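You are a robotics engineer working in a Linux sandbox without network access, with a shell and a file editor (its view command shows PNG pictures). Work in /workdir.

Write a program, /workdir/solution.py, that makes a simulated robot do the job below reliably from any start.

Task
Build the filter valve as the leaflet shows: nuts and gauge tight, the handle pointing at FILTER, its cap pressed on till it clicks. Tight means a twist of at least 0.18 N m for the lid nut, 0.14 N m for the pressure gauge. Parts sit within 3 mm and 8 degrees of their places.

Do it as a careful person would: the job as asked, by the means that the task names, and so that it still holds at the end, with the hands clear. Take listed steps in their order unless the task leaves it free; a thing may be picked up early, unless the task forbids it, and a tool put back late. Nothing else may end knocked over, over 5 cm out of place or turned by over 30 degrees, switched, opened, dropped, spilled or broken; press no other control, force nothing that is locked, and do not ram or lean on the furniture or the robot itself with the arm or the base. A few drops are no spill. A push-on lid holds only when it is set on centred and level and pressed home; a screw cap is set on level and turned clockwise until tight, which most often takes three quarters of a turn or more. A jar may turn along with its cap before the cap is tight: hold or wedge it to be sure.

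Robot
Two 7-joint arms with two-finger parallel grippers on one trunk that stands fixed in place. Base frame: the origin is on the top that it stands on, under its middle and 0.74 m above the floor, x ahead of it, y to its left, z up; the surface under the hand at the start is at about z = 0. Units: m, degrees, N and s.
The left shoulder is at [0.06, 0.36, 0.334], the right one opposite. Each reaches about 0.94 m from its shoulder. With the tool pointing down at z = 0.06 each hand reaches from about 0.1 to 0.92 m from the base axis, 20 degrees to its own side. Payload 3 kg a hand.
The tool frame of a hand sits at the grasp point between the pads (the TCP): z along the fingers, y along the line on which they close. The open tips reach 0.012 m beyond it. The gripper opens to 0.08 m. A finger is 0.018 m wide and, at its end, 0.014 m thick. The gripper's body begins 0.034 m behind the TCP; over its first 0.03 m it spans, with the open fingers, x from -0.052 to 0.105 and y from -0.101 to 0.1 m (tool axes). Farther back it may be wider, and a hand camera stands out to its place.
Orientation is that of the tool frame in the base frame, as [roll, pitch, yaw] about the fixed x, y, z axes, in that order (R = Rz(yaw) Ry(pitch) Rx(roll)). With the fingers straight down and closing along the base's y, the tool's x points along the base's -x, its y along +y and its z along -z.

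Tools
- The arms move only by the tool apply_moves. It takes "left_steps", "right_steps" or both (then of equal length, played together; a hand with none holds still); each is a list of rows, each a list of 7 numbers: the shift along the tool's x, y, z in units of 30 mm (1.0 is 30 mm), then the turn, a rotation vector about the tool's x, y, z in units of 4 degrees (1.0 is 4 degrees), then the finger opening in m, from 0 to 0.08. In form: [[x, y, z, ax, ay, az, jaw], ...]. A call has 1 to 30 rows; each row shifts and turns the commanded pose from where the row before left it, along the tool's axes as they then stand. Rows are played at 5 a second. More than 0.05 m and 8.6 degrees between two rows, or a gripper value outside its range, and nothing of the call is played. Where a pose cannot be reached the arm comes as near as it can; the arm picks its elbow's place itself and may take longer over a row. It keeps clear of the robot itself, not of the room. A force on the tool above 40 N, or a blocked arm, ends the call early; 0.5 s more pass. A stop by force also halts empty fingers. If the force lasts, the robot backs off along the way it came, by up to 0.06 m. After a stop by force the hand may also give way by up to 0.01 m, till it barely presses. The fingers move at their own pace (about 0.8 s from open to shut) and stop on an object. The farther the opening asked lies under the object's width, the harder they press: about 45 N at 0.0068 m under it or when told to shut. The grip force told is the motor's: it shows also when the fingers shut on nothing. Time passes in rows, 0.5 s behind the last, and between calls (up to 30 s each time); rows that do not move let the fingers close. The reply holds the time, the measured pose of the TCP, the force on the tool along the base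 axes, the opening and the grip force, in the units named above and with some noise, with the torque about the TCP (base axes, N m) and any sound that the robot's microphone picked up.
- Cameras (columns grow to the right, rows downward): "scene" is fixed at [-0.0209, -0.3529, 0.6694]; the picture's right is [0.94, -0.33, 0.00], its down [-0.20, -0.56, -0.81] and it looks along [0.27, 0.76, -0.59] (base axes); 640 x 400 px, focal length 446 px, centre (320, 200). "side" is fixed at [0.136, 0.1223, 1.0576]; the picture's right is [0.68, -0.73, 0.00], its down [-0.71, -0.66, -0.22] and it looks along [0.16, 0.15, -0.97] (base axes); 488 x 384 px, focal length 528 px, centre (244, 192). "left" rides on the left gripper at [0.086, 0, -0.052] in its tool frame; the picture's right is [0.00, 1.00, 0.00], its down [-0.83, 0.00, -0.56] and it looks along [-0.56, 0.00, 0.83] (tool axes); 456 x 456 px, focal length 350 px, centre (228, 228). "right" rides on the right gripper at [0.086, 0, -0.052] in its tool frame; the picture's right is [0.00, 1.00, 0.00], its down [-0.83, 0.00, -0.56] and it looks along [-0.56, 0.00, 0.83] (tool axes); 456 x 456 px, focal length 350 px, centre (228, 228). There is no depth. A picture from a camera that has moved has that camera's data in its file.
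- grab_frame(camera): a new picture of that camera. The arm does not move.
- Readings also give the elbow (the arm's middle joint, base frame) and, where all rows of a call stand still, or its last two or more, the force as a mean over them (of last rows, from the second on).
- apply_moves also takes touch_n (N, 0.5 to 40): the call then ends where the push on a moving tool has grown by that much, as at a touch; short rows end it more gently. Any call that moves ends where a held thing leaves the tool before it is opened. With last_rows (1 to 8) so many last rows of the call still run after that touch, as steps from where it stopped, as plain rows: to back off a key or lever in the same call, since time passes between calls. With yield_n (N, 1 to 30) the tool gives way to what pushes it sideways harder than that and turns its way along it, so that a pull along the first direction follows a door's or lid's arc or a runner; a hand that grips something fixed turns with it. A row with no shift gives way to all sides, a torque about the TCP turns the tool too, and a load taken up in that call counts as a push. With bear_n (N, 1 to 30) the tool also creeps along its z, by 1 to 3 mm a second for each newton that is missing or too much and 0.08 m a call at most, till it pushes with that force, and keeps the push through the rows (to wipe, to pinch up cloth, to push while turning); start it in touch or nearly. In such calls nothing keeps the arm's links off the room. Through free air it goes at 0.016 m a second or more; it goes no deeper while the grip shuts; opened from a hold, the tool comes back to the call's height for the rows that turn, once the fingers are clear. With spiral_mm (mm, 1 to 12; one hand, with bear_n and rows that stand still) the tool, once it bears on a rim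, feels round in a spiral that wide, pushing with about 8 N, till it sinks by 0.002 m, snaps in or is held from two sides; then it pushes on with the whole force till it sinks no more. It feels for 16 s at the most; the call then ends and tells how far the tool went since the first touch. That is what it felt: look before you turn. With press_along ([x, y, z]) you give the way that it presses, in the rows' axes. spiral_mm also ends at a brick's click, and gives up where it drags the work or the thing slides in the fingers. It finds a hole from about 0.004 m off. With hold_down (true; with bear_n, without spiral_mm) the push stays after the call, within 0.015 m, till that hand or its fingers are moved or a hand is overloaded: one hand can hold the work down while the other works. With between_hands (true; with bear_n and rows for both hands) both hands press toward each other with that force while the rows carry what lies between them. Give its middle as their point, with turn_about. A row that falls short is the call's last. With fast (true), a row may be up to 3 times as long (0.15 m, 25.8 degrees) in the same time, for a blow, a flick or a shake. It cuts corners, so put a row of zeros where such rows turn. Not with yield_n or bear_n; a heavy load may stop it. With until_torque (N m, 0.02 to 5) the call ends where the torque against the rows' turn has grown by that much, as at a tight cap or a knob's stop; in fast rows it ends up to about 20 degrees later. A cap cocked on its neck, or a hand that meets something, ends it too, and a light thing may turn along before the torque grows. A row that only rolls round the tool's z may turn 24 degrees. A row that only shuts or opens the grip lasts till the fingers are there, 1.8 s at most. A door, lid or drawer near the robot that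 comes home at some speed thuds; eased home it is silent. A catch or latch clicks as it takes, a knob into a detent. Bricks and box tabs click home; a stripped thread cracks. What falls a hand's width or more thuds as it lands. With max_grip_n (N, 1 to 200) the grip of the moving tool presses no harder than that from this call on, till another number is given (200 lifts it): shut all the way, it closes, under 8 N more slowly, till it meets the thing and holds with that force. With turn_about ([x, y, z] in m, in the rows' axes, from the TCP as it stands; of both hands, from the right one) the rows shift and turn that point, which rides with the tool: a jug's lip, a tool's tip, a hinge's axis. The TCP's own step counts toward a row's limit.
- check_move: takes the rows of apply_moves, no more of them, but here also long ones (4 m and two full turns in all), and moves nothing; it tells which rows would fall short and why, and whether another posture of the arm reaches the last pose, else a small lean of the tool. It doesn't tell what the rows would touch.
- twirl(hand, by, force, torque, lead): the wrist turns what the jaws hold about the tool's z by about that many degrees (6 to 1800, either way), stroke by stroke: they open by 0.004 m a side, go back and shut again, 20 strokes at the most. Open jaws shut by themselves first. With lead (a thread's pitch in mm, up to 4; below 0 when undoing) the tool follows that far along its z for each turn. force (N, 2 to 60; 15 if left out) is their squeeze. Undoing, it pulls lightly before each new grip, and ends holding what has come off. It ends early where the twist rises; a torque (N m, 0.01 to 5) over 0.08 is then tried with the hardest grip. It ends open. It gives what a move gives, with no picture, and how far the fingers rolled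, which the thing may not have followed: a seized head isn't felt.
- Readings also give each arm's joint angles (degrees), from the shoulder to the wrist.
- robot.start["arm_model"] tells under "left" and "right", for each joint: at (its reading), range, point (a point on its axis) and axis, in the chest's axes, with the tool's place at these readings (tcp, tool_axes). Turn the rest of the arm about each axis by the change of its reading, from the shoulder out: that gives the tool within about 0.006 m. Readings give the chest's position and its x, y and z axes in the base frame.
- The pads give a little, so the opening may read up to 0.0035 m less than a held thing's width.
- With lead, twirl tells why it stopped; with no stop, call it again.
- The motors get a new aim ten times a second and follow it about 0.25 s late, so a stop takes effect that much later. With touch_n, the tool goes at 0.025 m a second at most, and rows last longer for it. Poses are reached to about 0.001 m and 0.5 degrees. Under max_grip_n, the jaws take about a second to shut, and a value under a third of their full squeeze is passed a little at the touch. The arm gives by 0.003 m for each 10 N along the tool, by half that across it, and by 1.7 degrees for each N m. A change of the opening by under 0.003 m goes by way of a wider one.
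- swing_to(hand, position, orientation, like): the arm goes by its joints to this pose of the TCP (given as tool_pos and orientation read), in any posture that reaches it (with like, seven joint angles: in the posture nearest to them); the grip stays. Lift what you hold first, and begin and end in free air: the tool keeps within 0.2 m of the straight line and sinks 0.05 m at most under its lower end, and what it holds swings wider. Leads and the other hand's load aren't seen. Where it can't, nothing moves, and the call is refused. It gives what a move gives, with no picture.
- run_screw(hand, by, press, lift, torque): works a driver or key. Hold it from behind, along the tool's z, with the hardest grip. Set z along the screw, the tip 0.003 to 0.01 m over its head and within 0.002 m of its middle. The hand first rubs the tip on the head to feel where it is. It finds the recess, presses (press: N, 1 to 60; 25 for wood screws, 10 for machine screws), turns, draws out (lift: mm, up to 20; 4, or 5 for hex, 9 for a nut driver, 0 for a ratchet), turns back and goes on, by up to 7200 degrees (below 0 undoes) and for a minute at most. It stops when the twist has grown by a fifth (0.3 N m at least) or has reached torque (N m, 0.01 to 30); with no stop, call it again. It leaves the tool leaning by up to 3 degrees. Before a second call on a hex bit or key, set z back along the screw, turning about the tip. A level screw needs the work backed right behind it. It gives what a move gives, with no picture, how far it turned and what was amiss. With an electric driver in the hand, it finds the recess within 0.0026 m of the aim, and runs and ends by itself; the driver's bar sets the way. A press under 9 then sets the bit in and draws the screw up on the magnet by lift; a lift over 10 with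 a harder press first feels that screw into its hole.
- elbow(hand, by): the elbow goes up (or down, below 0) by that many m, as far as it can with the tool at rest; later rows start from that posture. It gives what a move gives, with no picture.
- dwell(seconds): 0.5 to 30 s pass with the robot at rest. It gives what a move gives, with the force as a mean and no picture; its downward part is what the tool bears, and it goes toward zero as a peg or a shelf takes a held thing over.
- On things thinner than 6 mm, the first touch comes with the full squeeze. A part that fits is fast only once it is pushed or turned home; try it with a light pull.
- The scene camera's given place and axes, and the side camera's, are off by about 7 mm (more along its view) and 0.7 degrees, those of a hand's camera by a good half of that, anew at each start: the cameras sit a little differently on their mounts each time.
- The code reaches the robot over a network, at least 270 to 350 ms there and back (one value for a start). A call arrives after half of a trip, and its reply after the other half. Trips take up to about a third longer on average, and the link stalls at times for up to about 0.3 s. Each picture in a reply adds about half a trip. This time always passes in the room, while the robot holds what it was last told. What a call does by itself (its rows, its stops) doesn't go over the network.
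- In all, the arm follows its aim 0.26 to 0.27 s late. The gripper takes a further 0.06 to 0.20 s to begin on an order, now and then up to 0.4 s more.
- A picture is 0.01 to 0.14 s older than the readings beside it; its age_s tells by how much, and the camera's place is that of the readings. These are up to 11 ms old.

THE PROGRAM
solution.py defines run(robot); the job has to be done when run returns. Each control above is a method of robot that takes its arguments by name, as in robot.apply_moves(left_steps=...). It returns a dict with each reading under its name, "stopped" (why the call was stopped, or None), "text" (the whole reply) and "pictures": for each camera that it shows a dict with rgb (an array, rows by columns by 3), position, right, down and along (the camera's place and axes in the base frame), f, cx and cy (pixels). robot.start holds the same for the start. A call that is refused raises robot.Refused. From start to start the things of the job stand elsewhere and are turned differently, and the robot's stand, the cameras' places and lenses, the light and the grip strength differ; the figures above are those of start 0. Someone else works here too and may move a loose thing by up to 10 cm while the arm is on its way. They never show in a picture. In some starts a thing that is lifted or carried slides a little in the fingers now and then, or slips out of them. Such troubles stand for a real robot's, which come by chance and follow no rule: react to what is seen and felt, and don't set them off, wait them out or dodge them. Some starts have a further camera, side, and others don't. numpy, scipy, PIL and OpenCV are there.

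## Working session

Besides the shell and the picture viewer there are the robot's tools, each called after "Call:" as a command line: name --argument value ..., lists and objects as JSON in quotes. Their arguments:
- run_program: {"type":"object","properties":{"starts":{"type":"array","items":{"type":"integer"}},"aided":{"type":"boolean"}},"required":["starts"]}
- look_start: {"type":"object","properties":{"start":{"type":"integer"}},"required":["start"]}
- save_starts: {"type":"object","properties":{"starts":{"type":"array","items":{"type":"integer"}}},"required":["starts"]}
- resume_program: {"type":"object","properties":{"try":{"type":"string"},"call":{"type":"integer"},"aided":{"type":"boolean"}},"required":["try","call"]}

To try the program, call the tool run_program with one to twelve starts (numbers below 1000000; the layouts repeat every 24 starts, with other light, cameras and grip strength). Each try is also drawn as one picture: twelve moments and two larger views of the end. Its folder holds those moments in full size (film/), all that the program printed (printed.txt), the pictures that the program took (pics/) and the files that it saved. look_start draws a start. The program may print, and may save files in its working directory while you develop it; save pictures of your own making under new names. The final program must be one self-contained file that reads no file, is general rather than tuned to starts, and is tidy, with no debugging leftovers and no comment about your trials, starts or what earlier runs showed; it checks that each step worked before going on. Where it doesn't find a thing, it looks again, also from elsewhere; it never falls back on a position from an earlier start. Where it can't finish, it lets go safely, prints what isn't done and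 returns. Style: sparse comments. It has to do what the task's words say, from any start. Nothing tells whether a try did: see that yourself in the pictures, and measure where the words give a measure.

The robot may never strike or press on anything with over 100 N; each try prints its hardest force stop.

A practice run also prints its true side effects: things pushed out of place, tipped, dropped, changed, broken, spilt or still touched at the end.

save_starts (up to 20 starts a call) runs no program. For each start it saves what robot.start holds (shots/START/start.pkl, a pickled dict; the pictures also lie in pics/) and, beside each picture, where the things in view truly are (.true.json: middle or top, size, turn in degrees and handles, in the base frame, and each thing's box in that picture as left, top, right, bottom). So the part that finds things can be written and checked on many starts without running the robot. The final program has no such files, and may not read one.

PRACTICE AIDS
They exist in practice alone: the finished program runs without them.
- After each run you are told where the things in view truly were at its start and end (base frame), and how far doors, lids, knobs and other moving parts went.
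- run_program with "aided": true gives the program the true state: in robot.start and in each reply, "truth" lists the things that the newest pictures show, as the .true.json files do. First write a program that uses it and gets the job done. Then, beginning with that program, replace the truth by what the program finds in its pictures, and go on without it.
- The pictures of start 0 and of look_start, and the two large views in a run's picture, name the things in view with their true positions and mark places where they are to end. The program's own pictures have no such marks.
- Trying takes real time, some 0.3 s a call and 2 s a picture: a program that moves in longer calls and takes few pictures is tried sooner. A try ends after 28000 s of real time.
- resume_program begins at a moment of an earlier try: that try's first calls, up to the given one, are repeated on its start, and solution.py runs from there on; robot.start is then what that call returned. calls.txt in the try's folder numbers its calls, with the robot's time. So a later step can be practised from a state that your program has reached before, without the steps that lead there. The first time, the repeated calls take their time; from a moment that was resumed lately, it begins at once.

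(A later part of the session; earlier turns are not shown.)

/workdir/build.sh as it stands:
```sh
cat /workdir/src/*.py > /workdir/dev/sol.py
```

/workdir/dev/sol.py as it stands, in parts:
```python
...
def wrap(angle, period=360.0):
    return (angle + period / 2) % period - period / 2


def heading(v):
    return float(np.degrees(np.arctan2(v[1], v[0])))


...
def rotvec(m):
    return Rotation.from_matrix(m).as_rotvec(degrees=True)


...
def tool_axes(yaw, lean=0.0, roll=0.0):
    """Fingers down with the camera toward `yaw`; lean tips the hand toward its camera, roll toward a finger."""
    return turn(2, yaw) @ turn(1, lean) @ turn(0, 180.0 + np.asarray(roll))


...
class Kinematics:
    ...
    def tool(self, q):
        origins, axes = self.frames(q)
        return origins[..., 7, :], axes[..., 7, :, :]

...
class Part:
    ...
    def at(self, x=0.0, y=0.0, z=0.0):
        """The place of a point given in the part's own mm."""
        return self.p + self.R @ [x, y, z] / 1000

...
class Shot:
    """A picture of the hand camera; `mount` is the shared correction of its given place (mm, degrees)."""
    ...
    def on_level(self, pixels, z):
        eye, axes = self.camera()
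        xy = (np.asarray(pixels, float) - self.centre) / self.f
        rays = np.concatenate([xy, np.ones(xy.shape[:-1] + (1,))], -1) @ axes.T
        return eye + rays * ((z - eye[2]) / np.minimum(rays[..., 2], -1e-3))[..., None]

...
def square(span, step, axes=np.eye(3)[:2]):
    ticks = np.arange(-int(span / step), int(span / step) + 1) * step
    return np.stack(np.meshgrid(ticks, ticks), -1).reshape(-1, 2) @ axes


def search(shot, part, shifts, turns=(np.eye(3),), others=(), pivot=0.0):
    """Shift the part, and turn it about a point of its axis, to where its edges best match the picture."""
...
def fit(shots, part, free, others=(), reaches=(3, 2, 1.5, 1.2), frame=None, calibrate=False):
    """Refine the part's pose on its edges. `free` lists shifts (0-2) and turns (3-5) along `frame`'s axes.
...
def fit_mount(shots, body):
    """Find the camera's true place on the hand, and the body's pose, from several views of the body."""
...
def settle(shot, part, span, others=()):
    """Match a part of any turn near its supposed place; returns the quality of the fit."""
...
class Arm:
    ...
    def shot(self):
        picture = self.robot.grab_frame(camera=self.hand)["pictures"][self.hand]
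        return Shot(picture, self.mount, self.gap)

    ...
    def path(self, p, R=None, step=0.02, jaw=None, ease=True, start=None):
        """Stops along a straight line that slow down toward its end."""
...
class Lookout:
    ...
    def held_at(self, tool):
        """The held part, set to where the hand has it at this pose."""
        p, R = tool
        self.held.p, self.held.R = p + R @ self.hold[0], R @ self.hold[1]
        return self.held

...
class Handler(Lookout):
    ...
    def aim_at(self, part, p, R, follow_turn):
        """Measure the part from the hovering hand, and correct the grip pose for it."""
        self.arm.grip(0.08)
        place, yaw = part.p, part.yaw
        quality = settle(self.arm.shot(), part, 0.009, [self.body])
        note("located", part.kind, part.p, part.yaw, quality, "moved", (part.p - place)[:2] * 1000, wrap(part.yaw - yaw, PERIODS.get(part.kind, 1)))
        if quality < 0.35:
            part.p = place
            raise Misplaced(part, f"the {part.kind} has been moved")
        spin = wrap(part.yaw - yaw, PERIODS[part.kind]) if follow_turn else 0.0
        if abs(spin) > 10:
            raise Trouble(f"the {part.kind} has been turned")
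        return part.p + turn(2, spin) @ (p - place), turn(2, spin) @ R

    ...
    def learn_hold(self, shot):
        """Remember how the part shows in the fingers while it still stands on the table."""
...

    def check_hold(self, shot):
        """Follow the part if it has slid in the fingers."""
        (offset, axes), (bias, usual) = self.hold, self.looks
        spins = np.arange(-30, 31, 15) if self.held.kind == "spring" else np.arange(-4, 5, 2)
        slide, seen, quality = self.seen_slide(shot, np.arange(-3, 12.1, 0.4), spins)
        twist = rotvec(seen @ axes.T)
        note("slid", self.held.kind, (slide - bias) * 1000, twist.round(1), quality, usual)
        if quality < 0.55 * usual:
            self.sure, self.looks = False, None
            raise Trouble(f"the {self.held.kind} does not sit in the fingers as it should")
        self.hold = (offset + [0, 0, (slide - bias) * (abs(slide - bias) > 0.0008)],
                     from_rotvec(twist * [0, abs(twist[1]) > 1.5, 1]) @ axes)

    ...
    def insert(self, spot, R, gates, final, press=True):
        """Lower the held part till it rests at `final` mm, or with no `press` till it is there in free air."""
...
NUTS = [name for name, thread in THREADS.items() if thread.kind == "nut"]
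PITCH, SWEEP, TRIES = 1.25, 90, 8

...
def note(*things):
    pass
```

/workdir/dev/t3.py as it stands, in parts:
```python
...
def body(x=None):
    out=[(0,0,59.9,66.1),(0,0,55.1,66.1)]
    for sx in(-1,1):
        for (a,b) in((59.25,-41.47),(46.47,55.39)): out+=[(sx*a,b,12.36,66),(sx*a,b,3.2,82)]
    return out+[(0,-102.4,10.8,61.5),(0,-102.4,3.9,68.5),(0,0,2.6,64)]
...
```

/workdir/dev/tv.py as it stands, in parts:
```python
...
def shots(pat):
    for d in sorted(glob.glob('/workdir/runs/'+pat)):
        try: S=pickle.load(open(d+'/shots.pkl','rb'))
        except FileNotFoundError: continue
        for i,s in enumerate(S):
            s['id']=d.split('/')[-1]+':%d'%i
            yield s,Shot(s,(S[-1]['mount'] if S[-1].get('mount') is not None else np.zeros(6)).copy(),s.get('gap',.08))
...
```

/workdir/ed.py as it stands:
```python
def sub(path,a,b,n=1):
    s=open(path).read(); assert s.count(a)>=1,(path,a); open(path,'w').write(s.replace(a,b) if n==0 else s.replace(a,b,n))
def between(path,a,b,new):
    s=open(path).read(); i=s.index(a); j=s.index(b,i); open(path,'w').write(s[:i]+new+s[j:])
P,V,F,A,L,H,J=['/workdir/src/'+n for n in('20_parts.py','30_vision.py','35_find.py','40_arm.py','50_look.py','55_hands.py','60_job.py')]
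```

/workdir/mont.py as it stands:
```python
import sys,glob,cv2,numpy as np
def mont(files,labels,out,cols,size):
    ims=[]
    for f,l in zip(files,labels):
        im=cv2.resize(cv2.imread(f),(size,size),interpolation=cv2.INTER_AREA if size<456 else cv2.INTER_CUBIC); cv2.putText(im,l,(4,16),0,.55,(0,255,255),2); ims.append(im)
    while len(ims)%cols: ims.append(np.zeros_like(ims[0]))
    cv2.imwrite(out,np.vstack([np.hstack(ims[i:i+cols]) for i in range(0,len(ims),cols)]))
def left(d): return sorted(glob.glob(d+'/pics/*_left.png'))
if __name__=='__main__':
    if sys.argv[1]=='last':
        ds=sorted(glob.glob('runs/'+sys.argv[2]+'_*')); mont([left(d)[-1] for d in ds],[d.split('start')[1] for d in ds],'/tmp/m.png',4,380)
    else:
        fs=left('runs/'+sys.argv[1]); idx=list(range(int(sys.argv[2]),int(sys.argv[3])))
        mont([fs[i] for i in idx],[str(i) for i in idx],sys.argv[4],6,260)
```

View /tmp/m.png

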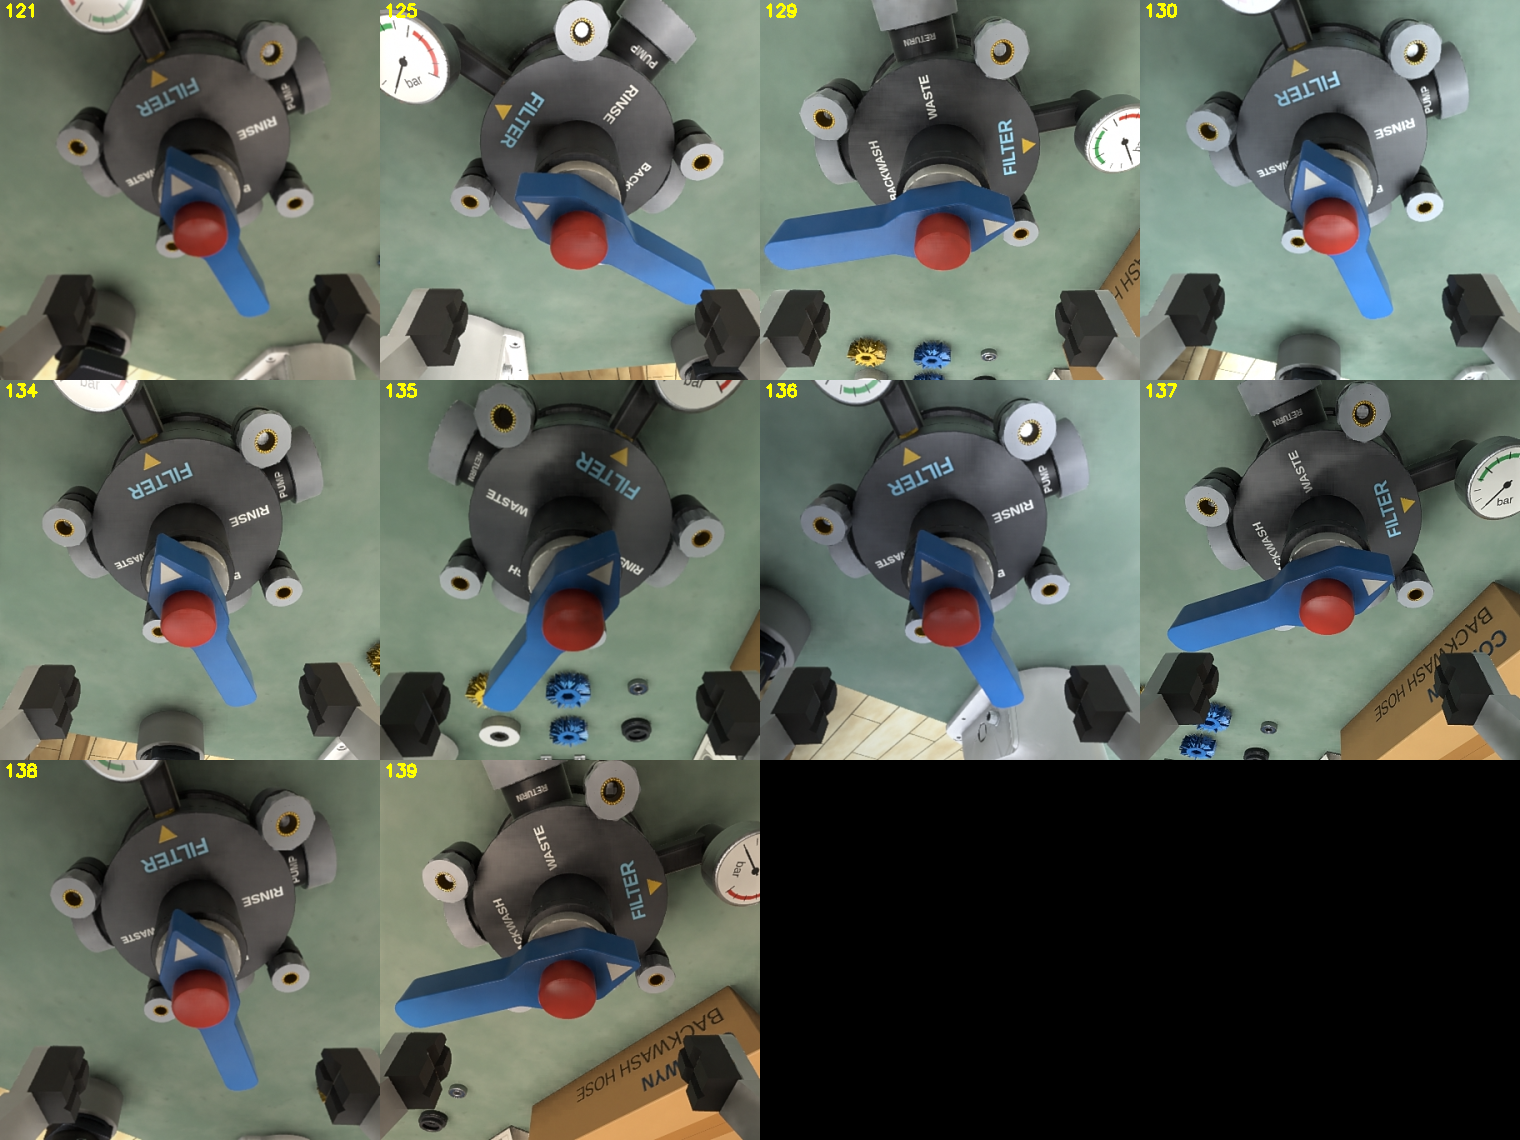

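View /tmp/m2.png

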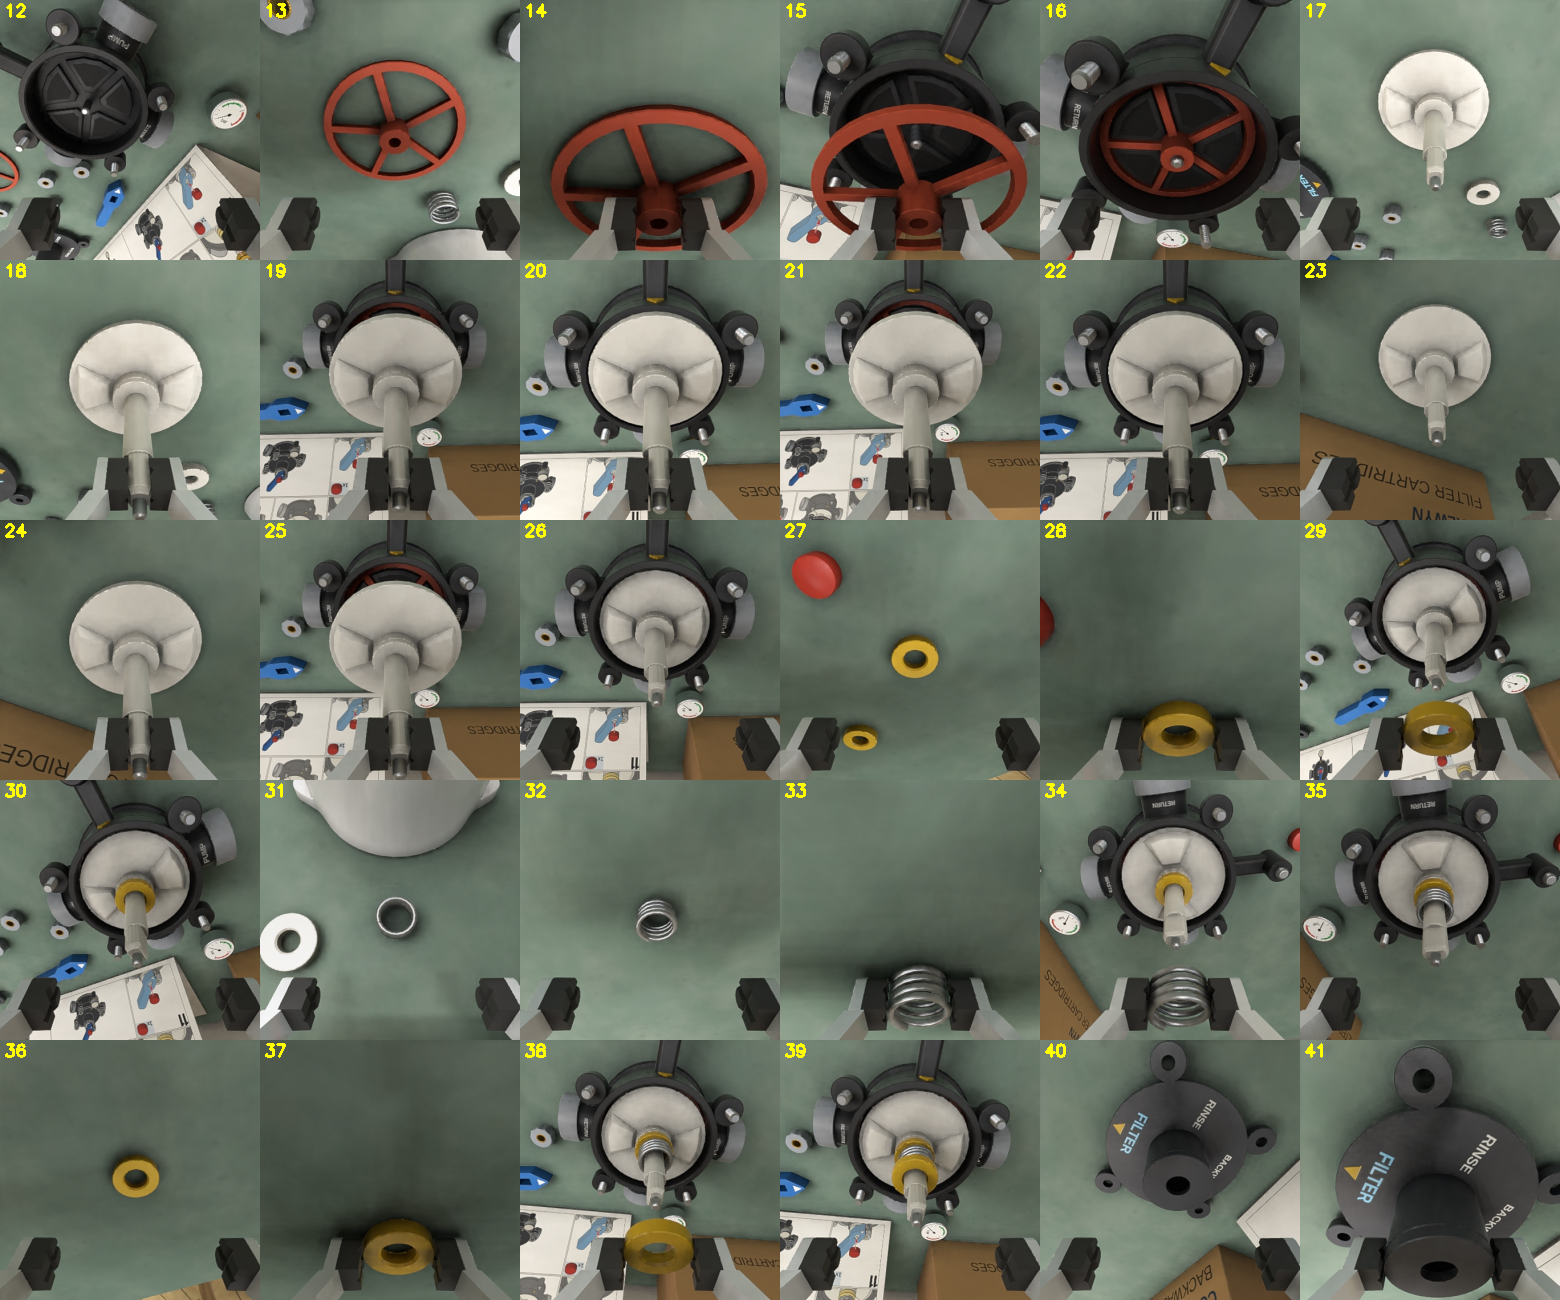

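View /tmp/m3.png

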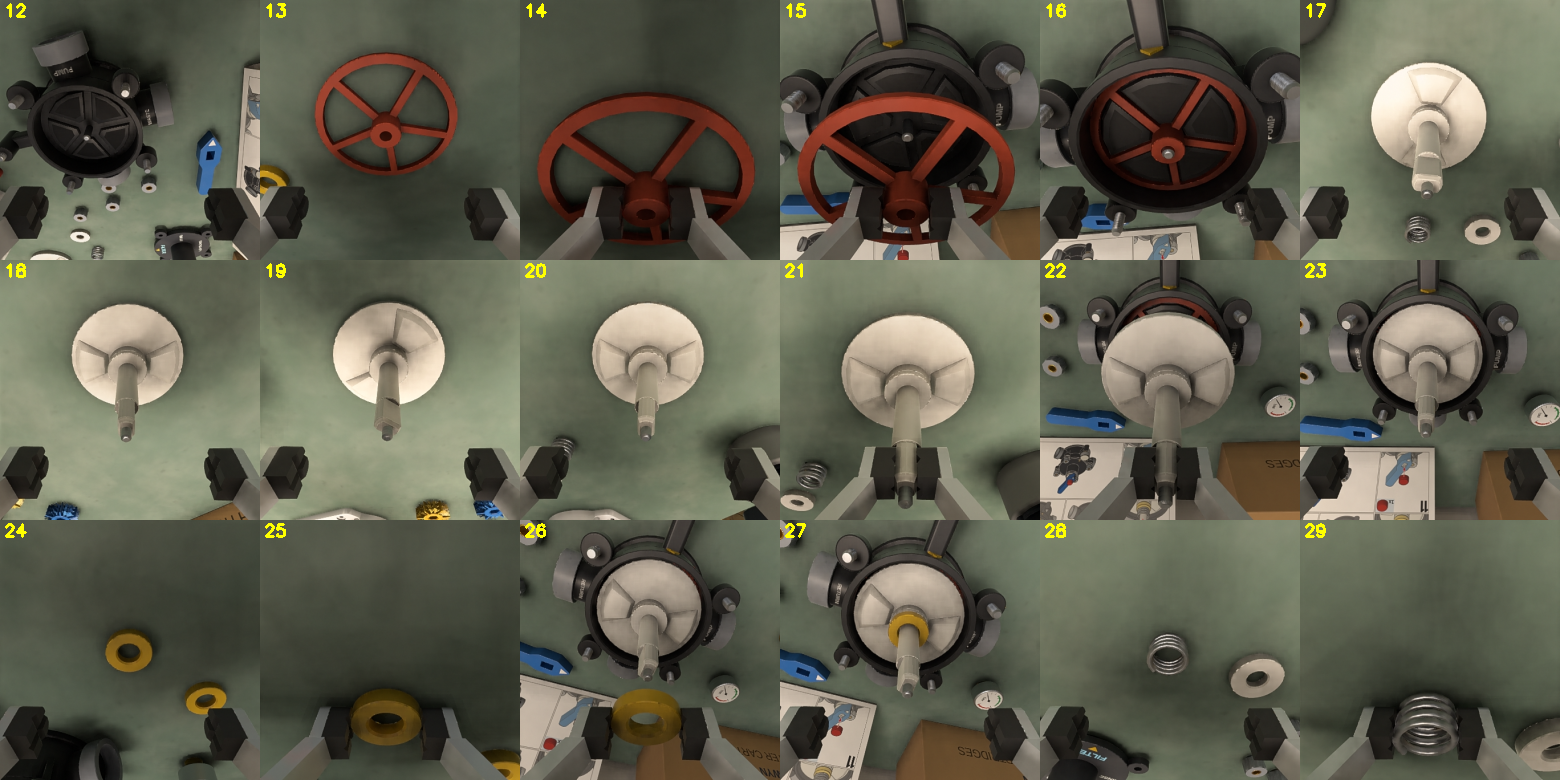

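```bash
cd /workdir; grep -ah "gripped rotor" runs/03[0-2]_*/log.txt | cut -c1-90; grep -ah "located rotor" runs/03[0-2]_*/log.txt | cut -c1-110;  ls runs/034_start139/pics | grep left.png | sed -n 17,25p | tr '\n' ' '; cat runs/034_start139/pics/000_left.json | tr -d ' \n' | cut -c1-500
```

```text
#90/18 gripped rotor False 15.2 [42.6] [0.7 -0.2 0.4] tilt 10.0
#110/19 gripped rotor True 9.3 [43.6] [0.3 -0.4 0.5] tilt 0
#92/16 gripped rotor True 9.8 [25.3] [0.4 -0.5 -0.6] tilt 0
#115/22 gripped rotor True 9.8 [25.0] [-0.6 0.1 0.4] tilt 0
#124/20 gripped rotor False 15.4 [31.8] [0.6 0.8 0.7] tilt 0
#146/21 gripped rotor True 9.7 [31.8] [0.1 0 0.1] tilt 0
#136/20 gripped rotor False 15.6 [44.2] [0.8 0.3 0.8] tilt 26.0
#163/21 gripped rotor True 9.6 [43.5] [-0.8 -0.1 0.7] tilt 0
#106/20 gripped rotor False 15.3 [38.8] [0.2 0.1 -0.1] tilt 40.0
#141/24 gripped rotor False 15.4 [38.9] [0.3 1.8 -0.2] tilt 50.0
#1324/282 gripped rotor False 15.6 [21.4] [0 -0.5 -0.2] tilt 40.0
#111/20 gripped rotor False 15.1 [37.1] [-0.3 0.3 0.2] tilt 40.0
#144/24 gripped rotor False 15.6 [36.4] [0.4 -1.1 0.2] tilt 50.0
#120/19 gripped rotor False 15.6 [31.0] [-0.6 -0.1 0.2] tilt 10.0
#140/20 gripped rotor True 9.7 [30.7] [0.3 -0.3 -0.3] tilt 0
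#79/16 gripped rotor True 9.8 [37.7] [0 -0.1 0.7] tilt 0
#105/18 gripped rotor True 9.6 [38.7] [-0.2 0.5 -0.1] tilt 0
#95/18 gripped rotor True 9.8 [20.9] [-0.6 -0.6 -0.5] tilt 0
#111/20 gripped rotor True 9.6 [37.3] [-1.2 1.3 0.5] tilt 0
#108/19 gripped rotor True 9.8 [29.0] [-0.6 -0.3 -0.9] tilt 0
#93/16 gripped rotor False 15.5 [27.0] [-0.4 0.6 0.6] tilt 20.0
#108/17 gripped rotor True 9.9 [27.2] [0 0 -0.1] tilt 0
#153/26 gripped rotor True 10.0 [32.9] [-0.2 -0.1 -1.0] tilt 0
#82/16 gripped rotor True 9.8 [22.7] [0.1 0.4 0.1] tilt 0
#133/21 gripped rotor False 15.5 [30.8] [-0.1 0.2 0.1] tilt 10.0
#154/22 gripped rotor True 9.9 [31.1] [0.6 0.4 0.3] tilt 0
#87/18 located rotor [0.171 0.179 0] 111.1 0.537 moved [-0.153 0.139] -0.26
#107/19 located rotor [0.209 0.0478 0] -177.2 0.648 moved [0.36 0.13] 3.0
#302/46 located rotor [0.253 0.0932 0] -160.5 0.0209 moved [-7.6 -4.2] 87.6
#89/16 located rotor [0.228 -0.111 0] 15.5 0.598 moved [-0.286 -0.565] 0.0672
#112/22 located rotor [0.228 -0.112 0] -165.8 0.538 moved [-0.29 0.0421] -1.3
#121/20 located rotor [0.205 0.191 0] 166.1 0.65 moved [-1.0 -0.422] 0.0518
#143/21 located rotor [0.208 0.048 0] 0.448 0.63 moved [0.00254 -0.0214] 0.29
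#133/20 located rotor [0.193 -0.346 0] 161.9 0.582 moved [-0.454 -0.0882] 0.167
#160/21 located rotor [0.354 0.48 0] 142.8 0.498 moved [1.7 -0.55] 2.8
#103/20 located rotor [0.197 -0.0904 0] 9.9 0.614 moved [-0.571 0.116] 0.419
#1321/282 located rotor [0.241 0.142 0] 117.9 0.584 moved [-0.615 0.188] -0.171
#108/20 located rotor [0.0777 0.139 0] 8.9 0.601 moved [0.201 0.498] 0.00836
#117/19 located rotor [0.14 0.168 0] 115.9 0.639 moved [-0.661 0.827] 0.516
#137/20 located rotor [0.208 0.0484 0] 39.7 0.654 moved [0.178 -0.0196] -0.358
#76/16 located rotor [0.249 -0.171 0] 106.3 0.623 moved [0.587 -0.139] -0.364
#102/18 located rotor [0.168 0.0834 0] 144.3 0.564 moved [0.176 0.126] 0.00251
#92/18 located rotor [0.198 -0.0899 0] -170.4 0.562 moved [-0.308 0.351] -0.19
#108/20 located rotor [0.23 -0.191 0] 16.6 0.614 moved [0.853 -0.83] 0.879
#105/19 located rotor [0.241 0.142 0] 118.1 0.562 moved [-0.119 0.191] 0.0135
#90/16 located rotor [0.187 -0.269 0] 73.0 0.703 moved [-0.789 -0.217] -0.109
#105/17 located rotor [0.209 -0.192 0] 39.8 0.622 moved [0.5 0.237] -0.0451
#150/26 located rotor [0.221 0.105 0] 103.3 0.571 moved [0.237 0.706] -0.0355
#79/16 located rotor [0.246 -0.127 0] 140.5 0.624 moved [0.393 -0.611] -0.511
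#130/21 located rotor [0.166 0.172 0] 130.3 0.622 moved [0.412 0.525] 0.142
#151/22 located rotor [0.232 0.0708 0] -159.4 0.664 moved [0.0672 -0.0044] 0.412
095_left.png 105_left.png 128_left.png 134_left.png 142_left.png 147_left.png 158_left.png 168_left.png 174_left.png {"position":[-0.0177,0.7799,0.3519],"right":[0.0026,1.0,-0.0007],"down":[0.8281,-0.0018,0.5606],"along":[0.5606,-0.002,-0.8281],"f":350.2,"cx":228.0,"cy":228.0,"age_s":0.024}
```

```bash
cd /workdir; for s in 100 103 108 116; do awk '/===== 3 rotor/,/===== 4/' runs/032_start$s/log.txt | grep -av "TRUE\|=====\|refused" | cut -c1-110; echo; done | head -70
```

```text
#117/19 located rotor [0.14 0.168 0] 115.9 0.639 moved [-0.661 0.827] 0.516
#120/19 gripped rotor False 15.6 [31.0] [-0.6 -0.1 0.2] tilt 10.0
#131/19 put down rotor [208.2 48.4 -0.6] 1
#137/20 located rotor [0.208 0.0484 0] 39.7 0.654 moved [0.178 -0.0196] -0.358
#140/20 gripped rotor True 9.7 [30.7] [0.3 -0.3 -0.3] tilt 0
#141/21 hold rotor [-1.3 -1.04e-14 89.0] seen 0.267 [0 0 -0.1] 0.657
#152/22 slid rotor -0.0733 [0 0 0.1] 0.567 0.657
#152/22 body [0.163 0.0589] 0.0215 0.843
#153/22   down 79.0 79.2 [-1.5 -0.4] [0.2 0.6 -1.5] False
#154/22   down 71.0 71.1 [1.3 -0.5] [0 -0.6 -1.9] False
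#155/22   down 63.0 62.5 [-0.3 0.2] [0.1 -0.3 -1.0] False
#156/22   down 51.5 50.8 [-0.8 -0.6] [0.7 0.8 -0.5] False
#157/22   down 44.0 48.9 [-0.1 0.6] [0.6 0.1 0.7] True
#161/23 body [-0.29 -0.0302] -0.0326 0.714
#161/23 seen rotor at 49.2 for 49.0 -0.543 0.51

#102/18 located rotor [0.168 0.0834 0] 144.3 0.564 moved [0.176 0.126] 0.00251
#105/18 gripped rotor True 9.6 [38.7] [-0.2 0.5 -0.1] tilt 0
#106/19 hold rotor [-0.209 0.297 88.0] seen -0.336 [0 -0 -0.8] 0.531
#120/20 slid rotor -0.0185 [-0 0 1.4] 0.484 0.531
#120/20 body [0.292 0.491] 0.135 0.805
#121/20   down 79.0 78.6 [-0.4 -0.2] [-0.5 0.2 -1.1] False
#122/20   down 71.0 70.5 [-0.5 -0.6] [0.2 0.9 -0.3] False
#123/20   down 63.0 63.3 [0 -0.1] [0 0.4 -1.0] False
#124/20   down 51.5 59.1 [-0.1 -0.4] [0 0.3 -1.1] True
#125/21 slid rotor -0.233 [0 -0 -0] 0.514 0.531
#126/21   bore {'bear_n': 8, 'yield_n': 2} 0 59.1 49.4 [-0.194 -0.193] [-0.1 0.1 0] [-0.3 0.5 -2.3]
#130/22 body [0.135 0.308] -0.0914 0.622
#130/22 seen rotor at 50.5 for 49.0 0.492 0.441

#108/20 located rotor [0.23 -0.191 0] 16.6 0.614 moved [0.853 -0.83] 0.879
#111/20 gripped rotor True 9.6 [37.3] [-1.2 1.3 0.5] tilt 0
#112/21 hold rotor [0.55 1.04e-14 88.2] seen 0.229 [-0 0 -0] 0.467
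#120/22 slid rotor 0.571 [0 -0 -0.2] 0.412 0.467
#120/22 body [0.463 -0.0641] 0.0647 0.827
#121/22   down 79.0 78.5 [-0.3 0.2] [0 0.3 -1.2] False
#122/22   down 71.0 70.6 [0.1 -0.7] [0 0.3 0.1] False
#123/22   down 63.0 62.8 [-0.4 -0.1] [0.3 0.3 -1.8] False
#124/22   down 51.5 51.1 [-0.3 0.1] [0.5 -0.8 -1.6] False
#125/22   down 44.0 49.1 [-0.3 0] [0.1 0.1 0.3] True
#129/23 body [-0.0734 0.0873] -0.0637 0.6
#129/23 seen rotor at 49.4 for 49.0 -0.161 0.479

#90/16 located rotor [0.187 -0.269 0] 73.0 0.703 moved [-0.789 -0.217] -0.109
#93/16 gripped rotor False 15.5 [27.0] [-0.4 0.6 0.6] tilt 20.0
#98/16 put down rotor [208.4 -192.1 0.101] 1
#105/17 located rotor [0.209 -0.192 0] 39.8 0.622 moved [0.5 0.237] -0.0451
#108/17 gripped rotor True 9.9 [27.2] [0 0 -0.1] tilt 0
#109/18 hold rotor [0.247 -0.297 88.4] seen 0.2 [0 0 0.2] 0.582
#118/19 slid rotor -0.294 [-0 -0 0] 0.594 0.582
#118/19 body [-0.285 0.211] -0.0864 0.813
#119/19   down 79.0 79.1 [0.3 0.7] [0.7 -0.2 -1.4] False
#120/19   down 71.0 71.8 [-0 -0.8] [-0.2 0.9 -1.4] False
#121/19   down 69.0 69.7 [0.1 0.2] [0.3 -0.5 -1.4] False
#122/19   down 63.0 62.0 [0.6 -0.4] [-0.9 -0.5 -1.9] False
#123/19   down 51.5 59.4 [0.1 0.2] [0.7 -1.1 -1.4] True
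#124/20 slid rotor -0.548 [-0 -0 -0] 0.633 0.582
#125/20   bore {'bear_n': 8, 'yield_n': 2} 0 59.4 50.4 [0.534 0.429] [-0.1 -0.1 0.2] [1.1 -0.6 -1.7]
#129/21 body [-0.526 -0.538] 0.0455 0.827
#129/21 seen rotor at 48.5 for 49.0 0.242 0.671
```

```bash
cd /workdir; grep -ah "gripped [a-z]* True" runs/03[0-2]_*/log.txt | awk '{k=$3; v=$5; if(!(k in lo)||v<lo[k])lo[k]=v; if(v>hi[k])hi[k]=v; n[k]++} END{for(k in n) print k,n[k],lo[k],hi[k]}'
cat > dev/off.py <<'EOF'
import sys,glob,json,cv2; sys.path.insert(0,'/workdir/dev')
from sol import *
np.set_printoptions(precision=2,suppress=True,linewidth=160)
def load(run):
    fs=sorted(glob.glob(f'/workdir/runs/{run}/pics/*_left.png')); out=[]
    for f in fs:
        p=json.load(open(f[:-4]+'.json')) if glob.glob(f[:-4]+'.json') else None
        if p: p['rgb']=cv2.imread(f)[...,::-1].copy()
        out.append(p)
    return out
def calib(P,xy,yaw,idx=range(8,13)):
    mount=np.zeros(6); body=Part('body',xy,yaw); body.p=body.at(0,9.5); shots=[Shot(P[i],mount,.08) for i in idx]
    q=fit_mount(shots,body); print('mount',mount,body.p*1000,body.yaw,q); return mount,body
EOF
cd dev; OMP_NUM_THREADS=1 python - <<'EOF'
from off import *
P=load('034_start125'); mount,body=calib(P,(.367,.596),-89)
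for i in (17,18,19,20,21,22,23,24,25,26):
    s=Shot(P[i],mount,.0097 if i in(18,19,20,21,22,24,25) else .08); p,R=s.tool
    r=Part('rotor',p[:2],heading(R[:,0])+90); r.p[2]=max(p[2]-.088,0) if s.gap<.05 else (.049 if i==26 else 0)
    search(s,r,square(.004,.001)); q=fit([s],r,[0,1,5]); 
    r2=Part('rotor',r.p[:2],r.yaw); r2.p=r.p.copy(); q2=fit([s],r2,[0,1,2,3,4,5])
    line=f'{i} tool {p*1000} tilt {rotvec(R@tool_axes(heading(R[:,0])).T)} rotor in tool {R.T@(r.p-p)*1000} q{q:.2f} | free {R.T@(r2.p-p)*1000} ax {np.degrees(r2.R[:2,2])} q{q2:.2f}'
    if np.linalg.norm((p-body.p)[:2])<.03:
        b=Part('body',body.p,body.yaw); qb=fit([s],b,b.freedom,[r]); line+=f' body moved {(b.p-body.p)[:2]*1000} q{qb:.2f} rotor-body {(r.p-b.p)*1000}'
    print(line)
EOF
sed -n '104,142p' ../runs/034_start125/calls.txt | awk '{printf "%s:%s:%s ",$1,$2,substr($4,1,5)}'
```

```text
gauge 14 40.5 41.3
rotor 15 9.3 10.0
cap 13 22.8 24.4
nut 61 23.9 25.3
lid 15 49.1 51.2
seat 31 32.1 34.2
gasket 15 20.8 21.7
spring 16 28.2 29.6
handle 19 29.4 30.1
collar 14 40.5 42.2
mount [-4.47 -2.95  1.19 -0.23  0.08 -0.04] [375.95 596.26   0.  ] -88.88465931496846 0.79828280210495
17 tool [241.57 144.77 123.2 ] tilt [ 0.06 -0.04 -0.  ] rotor in tool [ -0.61  -1.02 123.19] q0.53 | free [ -1.09  -0.94 124.01] ax [ 0.09 -0.82] q0.57
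18 tool [242.24 145.64  87.94] tilt [ 0.01 -0.06 -0.  ] rotor in tool [ 0.24  0.15 87.93] q0.54 | free [ 0.06  0.08 88.18] ax [ 0.34 -0.48] q0.58
19 tool [375.88 595.77 193.88] tilt [-0.   -0.12 -0.  ] rotor in tool [ 4.93 -0.29 87.98] q0.43 | free [ 4.93 -0.64 89.06] ax [0.86 0.42] q0.46 body moved [ 0.04 -0.05] q0.85 rotor-body [ -4.85  -0.82 105.88]
20 tool [376.79 596.34 154.23] tilt [ 0.22 -0.01  0.  ] rotor in tool [ 5.24 -0.63 87.99] q0.47 | free [ 5.1  -0.56 88.65] ax [-0.66 -0.17] q0.51 body moved [-0.22  0.1 ] q0.74 rotor-body [-4.14 -0.4  66.23]
21 tool [376.14 596.69 204.05] tilt [ 0.11  0.04 -0.  ] rotor in tool [ 5.25 -0.45 87.99] q0.39 | free [ 4.88 -0.62 89.61] ax [-0.09  0.17] q0.46 body moved [-0.01  0.02] q0.84 rotor-body [ -5.09   0.04 116.05]
22 tool [376.63 596.28 154.2 ] tilt [ 0.12 -0.06  0.  ] rotor in tool [ 5.49 -0.5  87.98] q0.46 | free [ 5.23 -0.48 88.66] ax [-0.94 -0.13] q0.48 body moved [-0.3  -0.12] q0.75 rotor-body [-4.42 -0.27 66.2 ]
23 tool [447.96 792.22 123.23] tilt [-0.09  0.    0.  ] rotor in tool [  3.11   0.12 123.22] q0.51 | free [  2.88   0.11 123.74] ax [-0.33 -0.11] q0.52
24 tool [444.81 790.4   88.14] tilt [-0.07  0.    0.  ] rotor in tool [-0.26  0.05 87.99] q0.56 | free [-0.53  0.06 88.4 ] ax [-0.31 -0.1 ] q0.57
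25 tool [375.88 596.8  193.87] tilt [-0.14  0.15  0.  ] rotor in tool [-0.36 -0.21 87.99] q0.48 | free [-0.64 -0.17 88.4 ] ax [-0.28 -0.17] q0.49 body moved [-0.08  0.4 ] q0.85 rotor-body [  0.14  -0.28 105.87]
26 tool [375.53 596.25 174.01] tilt [-0.15  0.12  0.  ] rotor in tool [ -0.39   0.18 125.  ] q0.52 | free [ -0.76   0.09 126.15] ax [-1.22 -0.02] q0.56 body moved [-0.51  0.1 ] q0.76 rotor-body [ 0.21 -0.23 49.  ]
104:190.5:swing 105:192.1:swing 106:193.7:swing 107:195.3:swing 108:197.4:swing 109:198.6:swing 110:199.9:swing 111:201.2:swing 112:201.5:check 113:203.5:apply 114:203.9:grab_ 115:206.4:apply 116:208.2:apply 117:209.3:apply 118:211.5:apply 119:213.3:apply 120:213.6:grab_ 121:215.4:apply 122:216.9:apply 123:221.5:apply 124:224.1:swing 125:225.7:swing 126:226.1:check 127:227.1:apply 128:227.4:grab_ 129:230.5:apply 130:232.4:apply 131:235.0:apply 132:236.8:apply 133:237.1:grab_ 134:238.9:apply 135:240.4:apply 136:244.8:apply 137:247.8:swing 138:249.5:swing 139:250.7:swing 140:251.0:check 141:253.8:apply 142:256.4:apply 
```

```bash
cd /workdir/dev; OMP_NUM_THREADS=1 python - <<'EOF'
from off import *
P=load('034_start139'); mount,body=calib(P,(.321,.52),-90)
for i in (17,18,19,20):
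    s=Shot(P[i],mount,.08); p,R=s.tool
    r=Part('rotor',s.on_level([228,170],0.004)[:2] if 0 else p[:2],0); 
    search(s,r,square(.03,.001)); fit([s],r,[0,1]); res=[]
    for y in range(0,180,10):
        c=Part('rotor',r.p,y); q=fit([s],c,c.freedom); res.append((round(q,2),round(wrap(c.yaw,180))))
    c=Part('rotor',r.p,0); q=settle(s,c,.009)
    print(i,'tool',p*1000,round(heading(R[:,0])),'tilt',round(np.degrees(np.arccos(-R[2,2]))),'rotor',r.p*1000,'settle',round(wrap(c.yaw,180)),round(q,2),sorted(res)[::-1][:6])
EOF
cd ..; python mont.py 034_start138 19 43 /tmp/m2.png
```

```text
mount [ 1.3   2.37  1.48 -0.13  0.15 -0.63] [329.56 519.77   0.  ] -90.00720234409354 0.7842035293579102
17 tool [ 83.24 140.62 107.07] -165 tilt 10 rotor [ 76.56 139.61   0.  ] settle 8 0.57 [(0.55, 9), (0.49, 2), (0.47, 59), (0.46, 32), (0.46, 19), (0.46, -10)]
18 tool [206.27  -0.59 122.65] 130 tilt 1 rotor [205.99  -0.81   0.  ] settle -15 0.58 [(0.62, 41), (0.59, -84), (0.56, -11), (0.54, 83), (0.54, -39), (0.54, -62)]
19 tool [205.73  -1.1  123.17] 76 tilt 1 rotor [205.85  -0.8    0.  ] settle 41 0.7 [(0.7, 41), (0.59, 59), (0.59, 52), (0.59, 32), (0.57, 82), (0.57, 70)]
20 tool [205.51  -0.59 122.93] -49 tilt 1 rotor [205.97  -0.75   0.  ] settle 40 0.61 [(0.61, 40), (0.56, -16), (0.55, -13), (0.53, -2), (0.52, 52), (0.52, -39)]
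```

```bash
cd /workdir; python mont.py 034_start129 13 25 /tmp/m2.png; python mont.py 034_start125 78 90 /tmp/m3.png; python - <<'EOF'
import cv2,numpy as np
cv2.imwrite('/tmp/m.png',np.vstack([cv2.imread('/tmp/m2.png'),cv2.imread('/tmp/m3.png')]))
EOF
grep -a -B9 "TROUBLE stack gasket" runs/032_start107/log.txt | cut -c1-130; grep -a -B10 "TROUBLE start_thread" runs/032_start96/log.txt | cut -c1-130;  grep -a -B4 "TROUBLE stack gasket" runs/032_start96/log.txt | cut -c1-130
```

```text
#57/13 hold gasket [-0.172 -0.0401 17.9] seen -0.152 [-0 -0 -0.2] 0.739
#64/14 slid gasket -0.099 [0 -0 0.2] 0.563 0.739
#64/14 body [-0.0678 0.321] 0.0637 0.675
#65/14   down 79.0 78.7 [1.0 -0.6] [0.1 1.2 -0.9] False
#66/14   down 71.0 70.7 [-0.5 -0.3] [-0.1 0.1 -1.2] False
#67/14   down 63.0 63.2 [0.5 -0.5] [-0.9 0.3 0.6] False
#68/14   down 46.5 62.8 [0.4 -0.5] [-0.7 -0.4 0.4] True
#69/15 slid gasket -0.481 [0 0 0.1] 0.484 0.739
#70/15   bore {'bear_n': 8, 'yield_n': 2} 0 62.8 61.9 [-0.265 0.727] [0.1 -0.1 -0] [-2.7 0.4 4.7]
#70/15 TROUBLE stack gasket the gasket did not go into its place
#615/75 located gauge [0.392 0.729 0] 0 0.638 moved [1.4 -0.183] 0
#618/75 gripped gauge True 41.2 [33.0] [-0.2 0.1 0.2] tilt 0
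#619/76 hold gauge [-1.1 2.57e-15 25.6] seen 0.794 [-0 -0 0] 0.807
#629/77 slid gauge 0.0183 [0 -0 0] 0.52 0.807
#629/77 body [1.1 -1.3] 0.994 0.554
#630/77   down 81.5 81.5 [-0 0.3] [0.5 0 -0.4] False
#631/77   down 73.5 73.3 [0.5 -0.2] [0 -0.5 0.5] False
#632/77   down 65.5 68.7 [0.3 0.4] [-0.4 -0.3 -0.4] True
#633/78 slid gauge -0.0348 [-0 -0 0] 0.581 0.807
#634/78   bore {'bear_n': 8, 'yield_n': 2} 0 68.7 68.7 [0.343 -0.108] [-0 -0.3 0.1] [-2.8 1.3 8.0]
#636/78 TROUBLE start_thread gauge the gauge did not go into its place
#91/15   down 69.0 69.0 [0.5 -0.5] [0.3 0.4 -0.9] False
#92/15   down 63.0 63.0 [0.1 0.6] [0.2 -2.8 1.1] False
#93/15   down 46.5 62.3 [0.3 0.8] [0.2 0.2 -0.8] True
#94/16 slid gasket -0.467 [-0 0 -0.2] 0.26 0.478
#94/16 TROUBLE stack gasket the gasket does not sit in the fingers as it should
```

View /tmp/m.png

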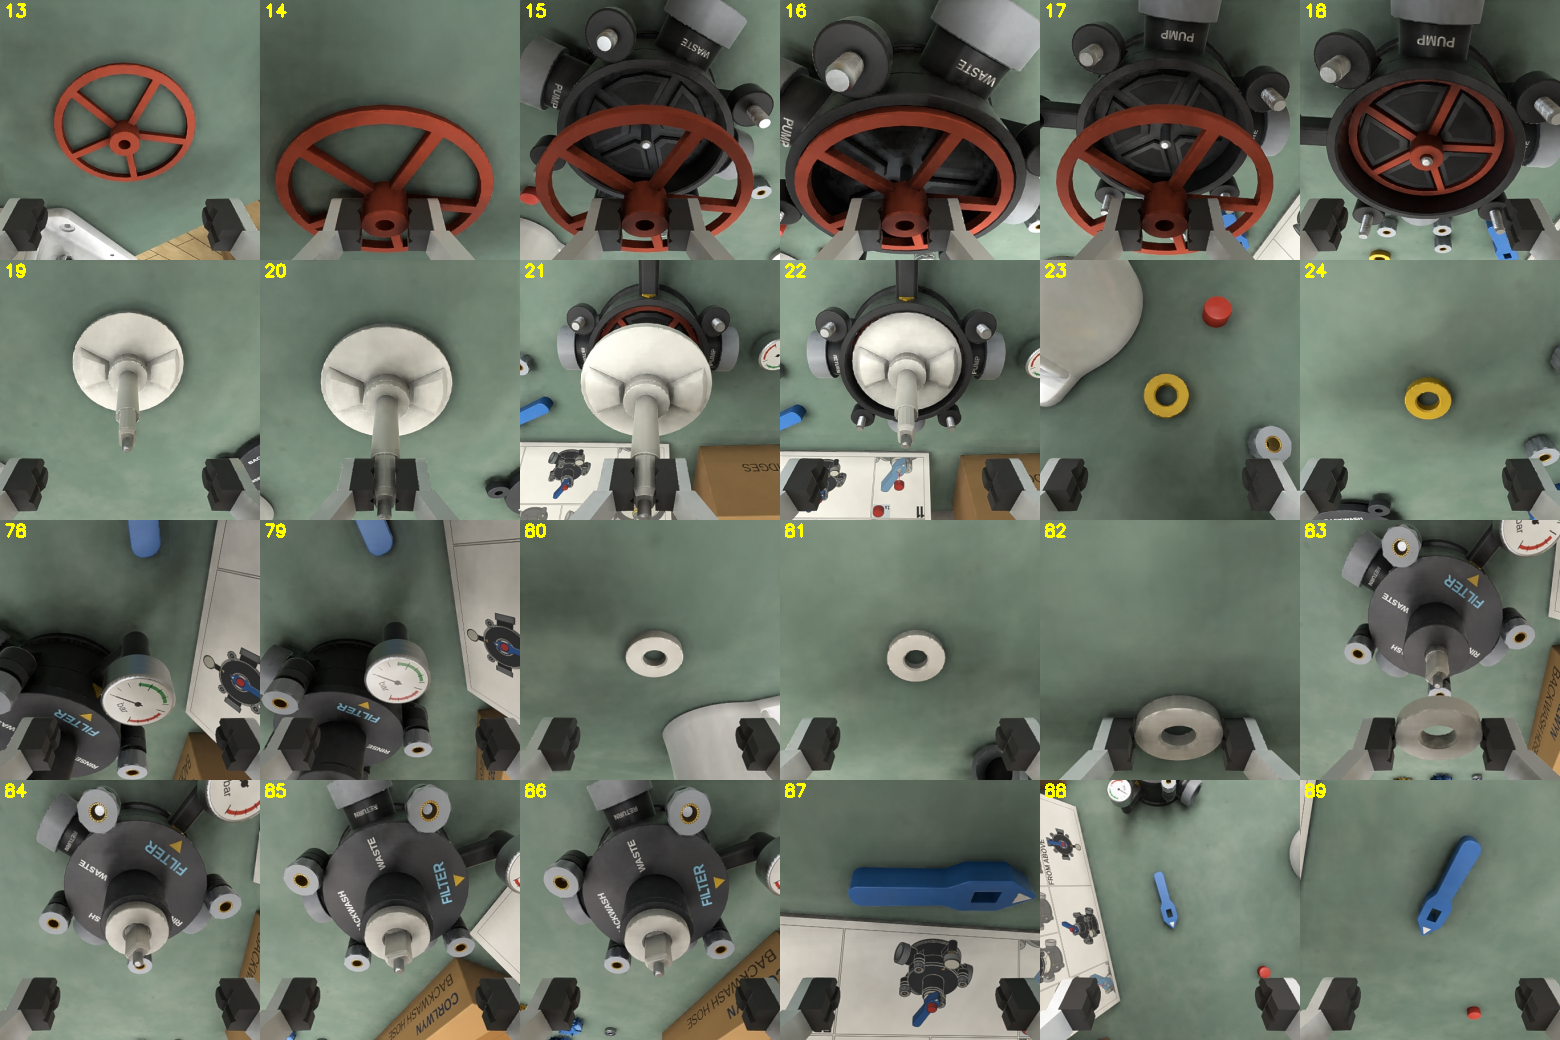

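```bash
cd /workdir; cp -r src src_v34; cat > e.py <<'EOF'
from ed import *
sub(H,'''    def check_hold(self, shot):
        """Follow the part if it has slid in the fingers."""
''','''    def follow_flats(self, shot):
        """Follow the rotor along the pads, where nothing centres its flats."""
        part, R = self.held_at(shot.tool), shot.tool[1]
        start = part.p
        search(shot, part, square(0.009, 0.001, R.T[::2]) + 0.004 * R[:, 2])
        fit([shot], part, [0, 1, 2], frame=R)
        along = (part.p - start) @ R[:, 0]
        note("along the pads", (part.p - start) @ R * 1000)
        if 0.002 < abs(along) < 0.009:
            self.hold = self.hold[0] + [along, 0, 0], self.hold[1]

    def check_hold(self, shot):
        """Follow the part if it has slid in the fingers."""
        if self.held.kind == "rotor":
            self.follow_flats(shot)
''')
sub(H,'''        place, yaw = part.p, part.yaw
        quality = settle(self.arm.shot(), part, 0.009, [self.body])
''','''        place, yaw, shot = part.p, part.yaw, self.arm.shot()
        quality = settle(shot, part, 0.009, [self.body])
        if part.kind == "rotor":
            # Its sectors show only faintly, so the turn known so far is tried as well.
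            unturned = Part(part.kind, part.p, yaw)
            if fit([shot], unturned, unturned.freedom, [self.body]) > quality:
                part.R = unturned.R
''')
sub(J,'PITCH, SWEEP, TRIES = 1.25, 90, 8','PITCH, SWEEP, TRIES = 1.25, 90, 12')
EOF
python e.py; sh build.sh; cd dev; cat > rot.py <<'EOF'
from off import *
import sol,pickle,types
sol.note=lambda *a: print('   ',*a,end='')
class T(Handler):
    def __init__(s): pass
def trial(shots,tag):
    s=shots[0]; p,R=s.tool; t=T(); r=Part('rotor',p[:2],heading(R[:,0])+90); search(s,r,square(.003,.001)); fit([s],r,[0,1,5])
    t.held=r; t.hold=(R.T@(r.p-p),R.T@r.R); sol.note=lambda *a:None; t.learn_hold(s)
    sol.note=lambda *a: print(' |',a[0][:5],*[np.round(x,1) if not isinstance(x,float) else round(x,2) for x in a[1:] if not isinstance(x,str) and (np.size(x)==1 or a[0][0]=='a')],end='')
    print(tag,end='')
    for s in shots[1:]: t.check_hold(s)
    print(' ->',t.hold[0]*1000)
P=load('034_start125'); mount=np.array([-4.47,-2.95,1.19,-.23,.08,-.04])
trial([Shot(P[i],mount,.0097) for i in (18,19,20)],'125'); trial([Shot(P[i],mount,.0097) for i in (24,25)],'125b')
for f in sorted(glob.glob('../runs/03[0-2]_*/shots.pkl')):
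    S=[p for p in pickle.load(open(f,'rb')) if p['held']=='rotor' and p['gap']<.012 and p['tag'].split()[1] in('pick','bring','insert')]
    if S: trial([Shot(p,p['mount'],p['gap']) for p in S[:2]],f.split('/')[2])
EOF
OMP_NUM_THREADS=1 python rot.py
```

```text
125 | along [ 5.2 -0.4  3.3] | slid 3.35 0.49 0.53 | along [-0.8 -0.5 -0.7] | slid -1.06 0.48 0.53 -> [ 5.46  0.16 90.22]
125b | along [ 1.7 -0.4 -2. ] | slid -0.14 0.48 0.56 -> [-0.36  0.06 88.13]
030_start32 | along [ 0.6 -0.2  4. ] | slid 4.53 0.48 0.65 -> [ 0.31  0.28 92.91]
030_start57 | along [ 1.6  0.  -0.8] | slid 0.46 0.29 0.56Traceback (most recent call last):
  File "/workdir/dev/rot.py", line 17, in <module>
    if S: trial([Shot(p,p['mount'],p['gap']) for p in S[:2]],f.split('/')[2])
          ~~~~~^^^^^^^^^^^^^^^^^^^^^^^^^^^^^^^^^^^^^^^^^^^^^^^^^^^^^^^^^^^^^^
  File "/workdir/dev/rot.py", line 11, in trial
    for s in shots[1:]: t.check_hold(s)
                        ~~~~~~~~~~~~^^^
  File "/workdir/dev/sol.py", line 1642, in check_hold
    raise Trouble(f"the {self.held.kind} does not sit in the fingers as it should")
sol.Trouble: the rotor does not sit in the fingers as it should
```

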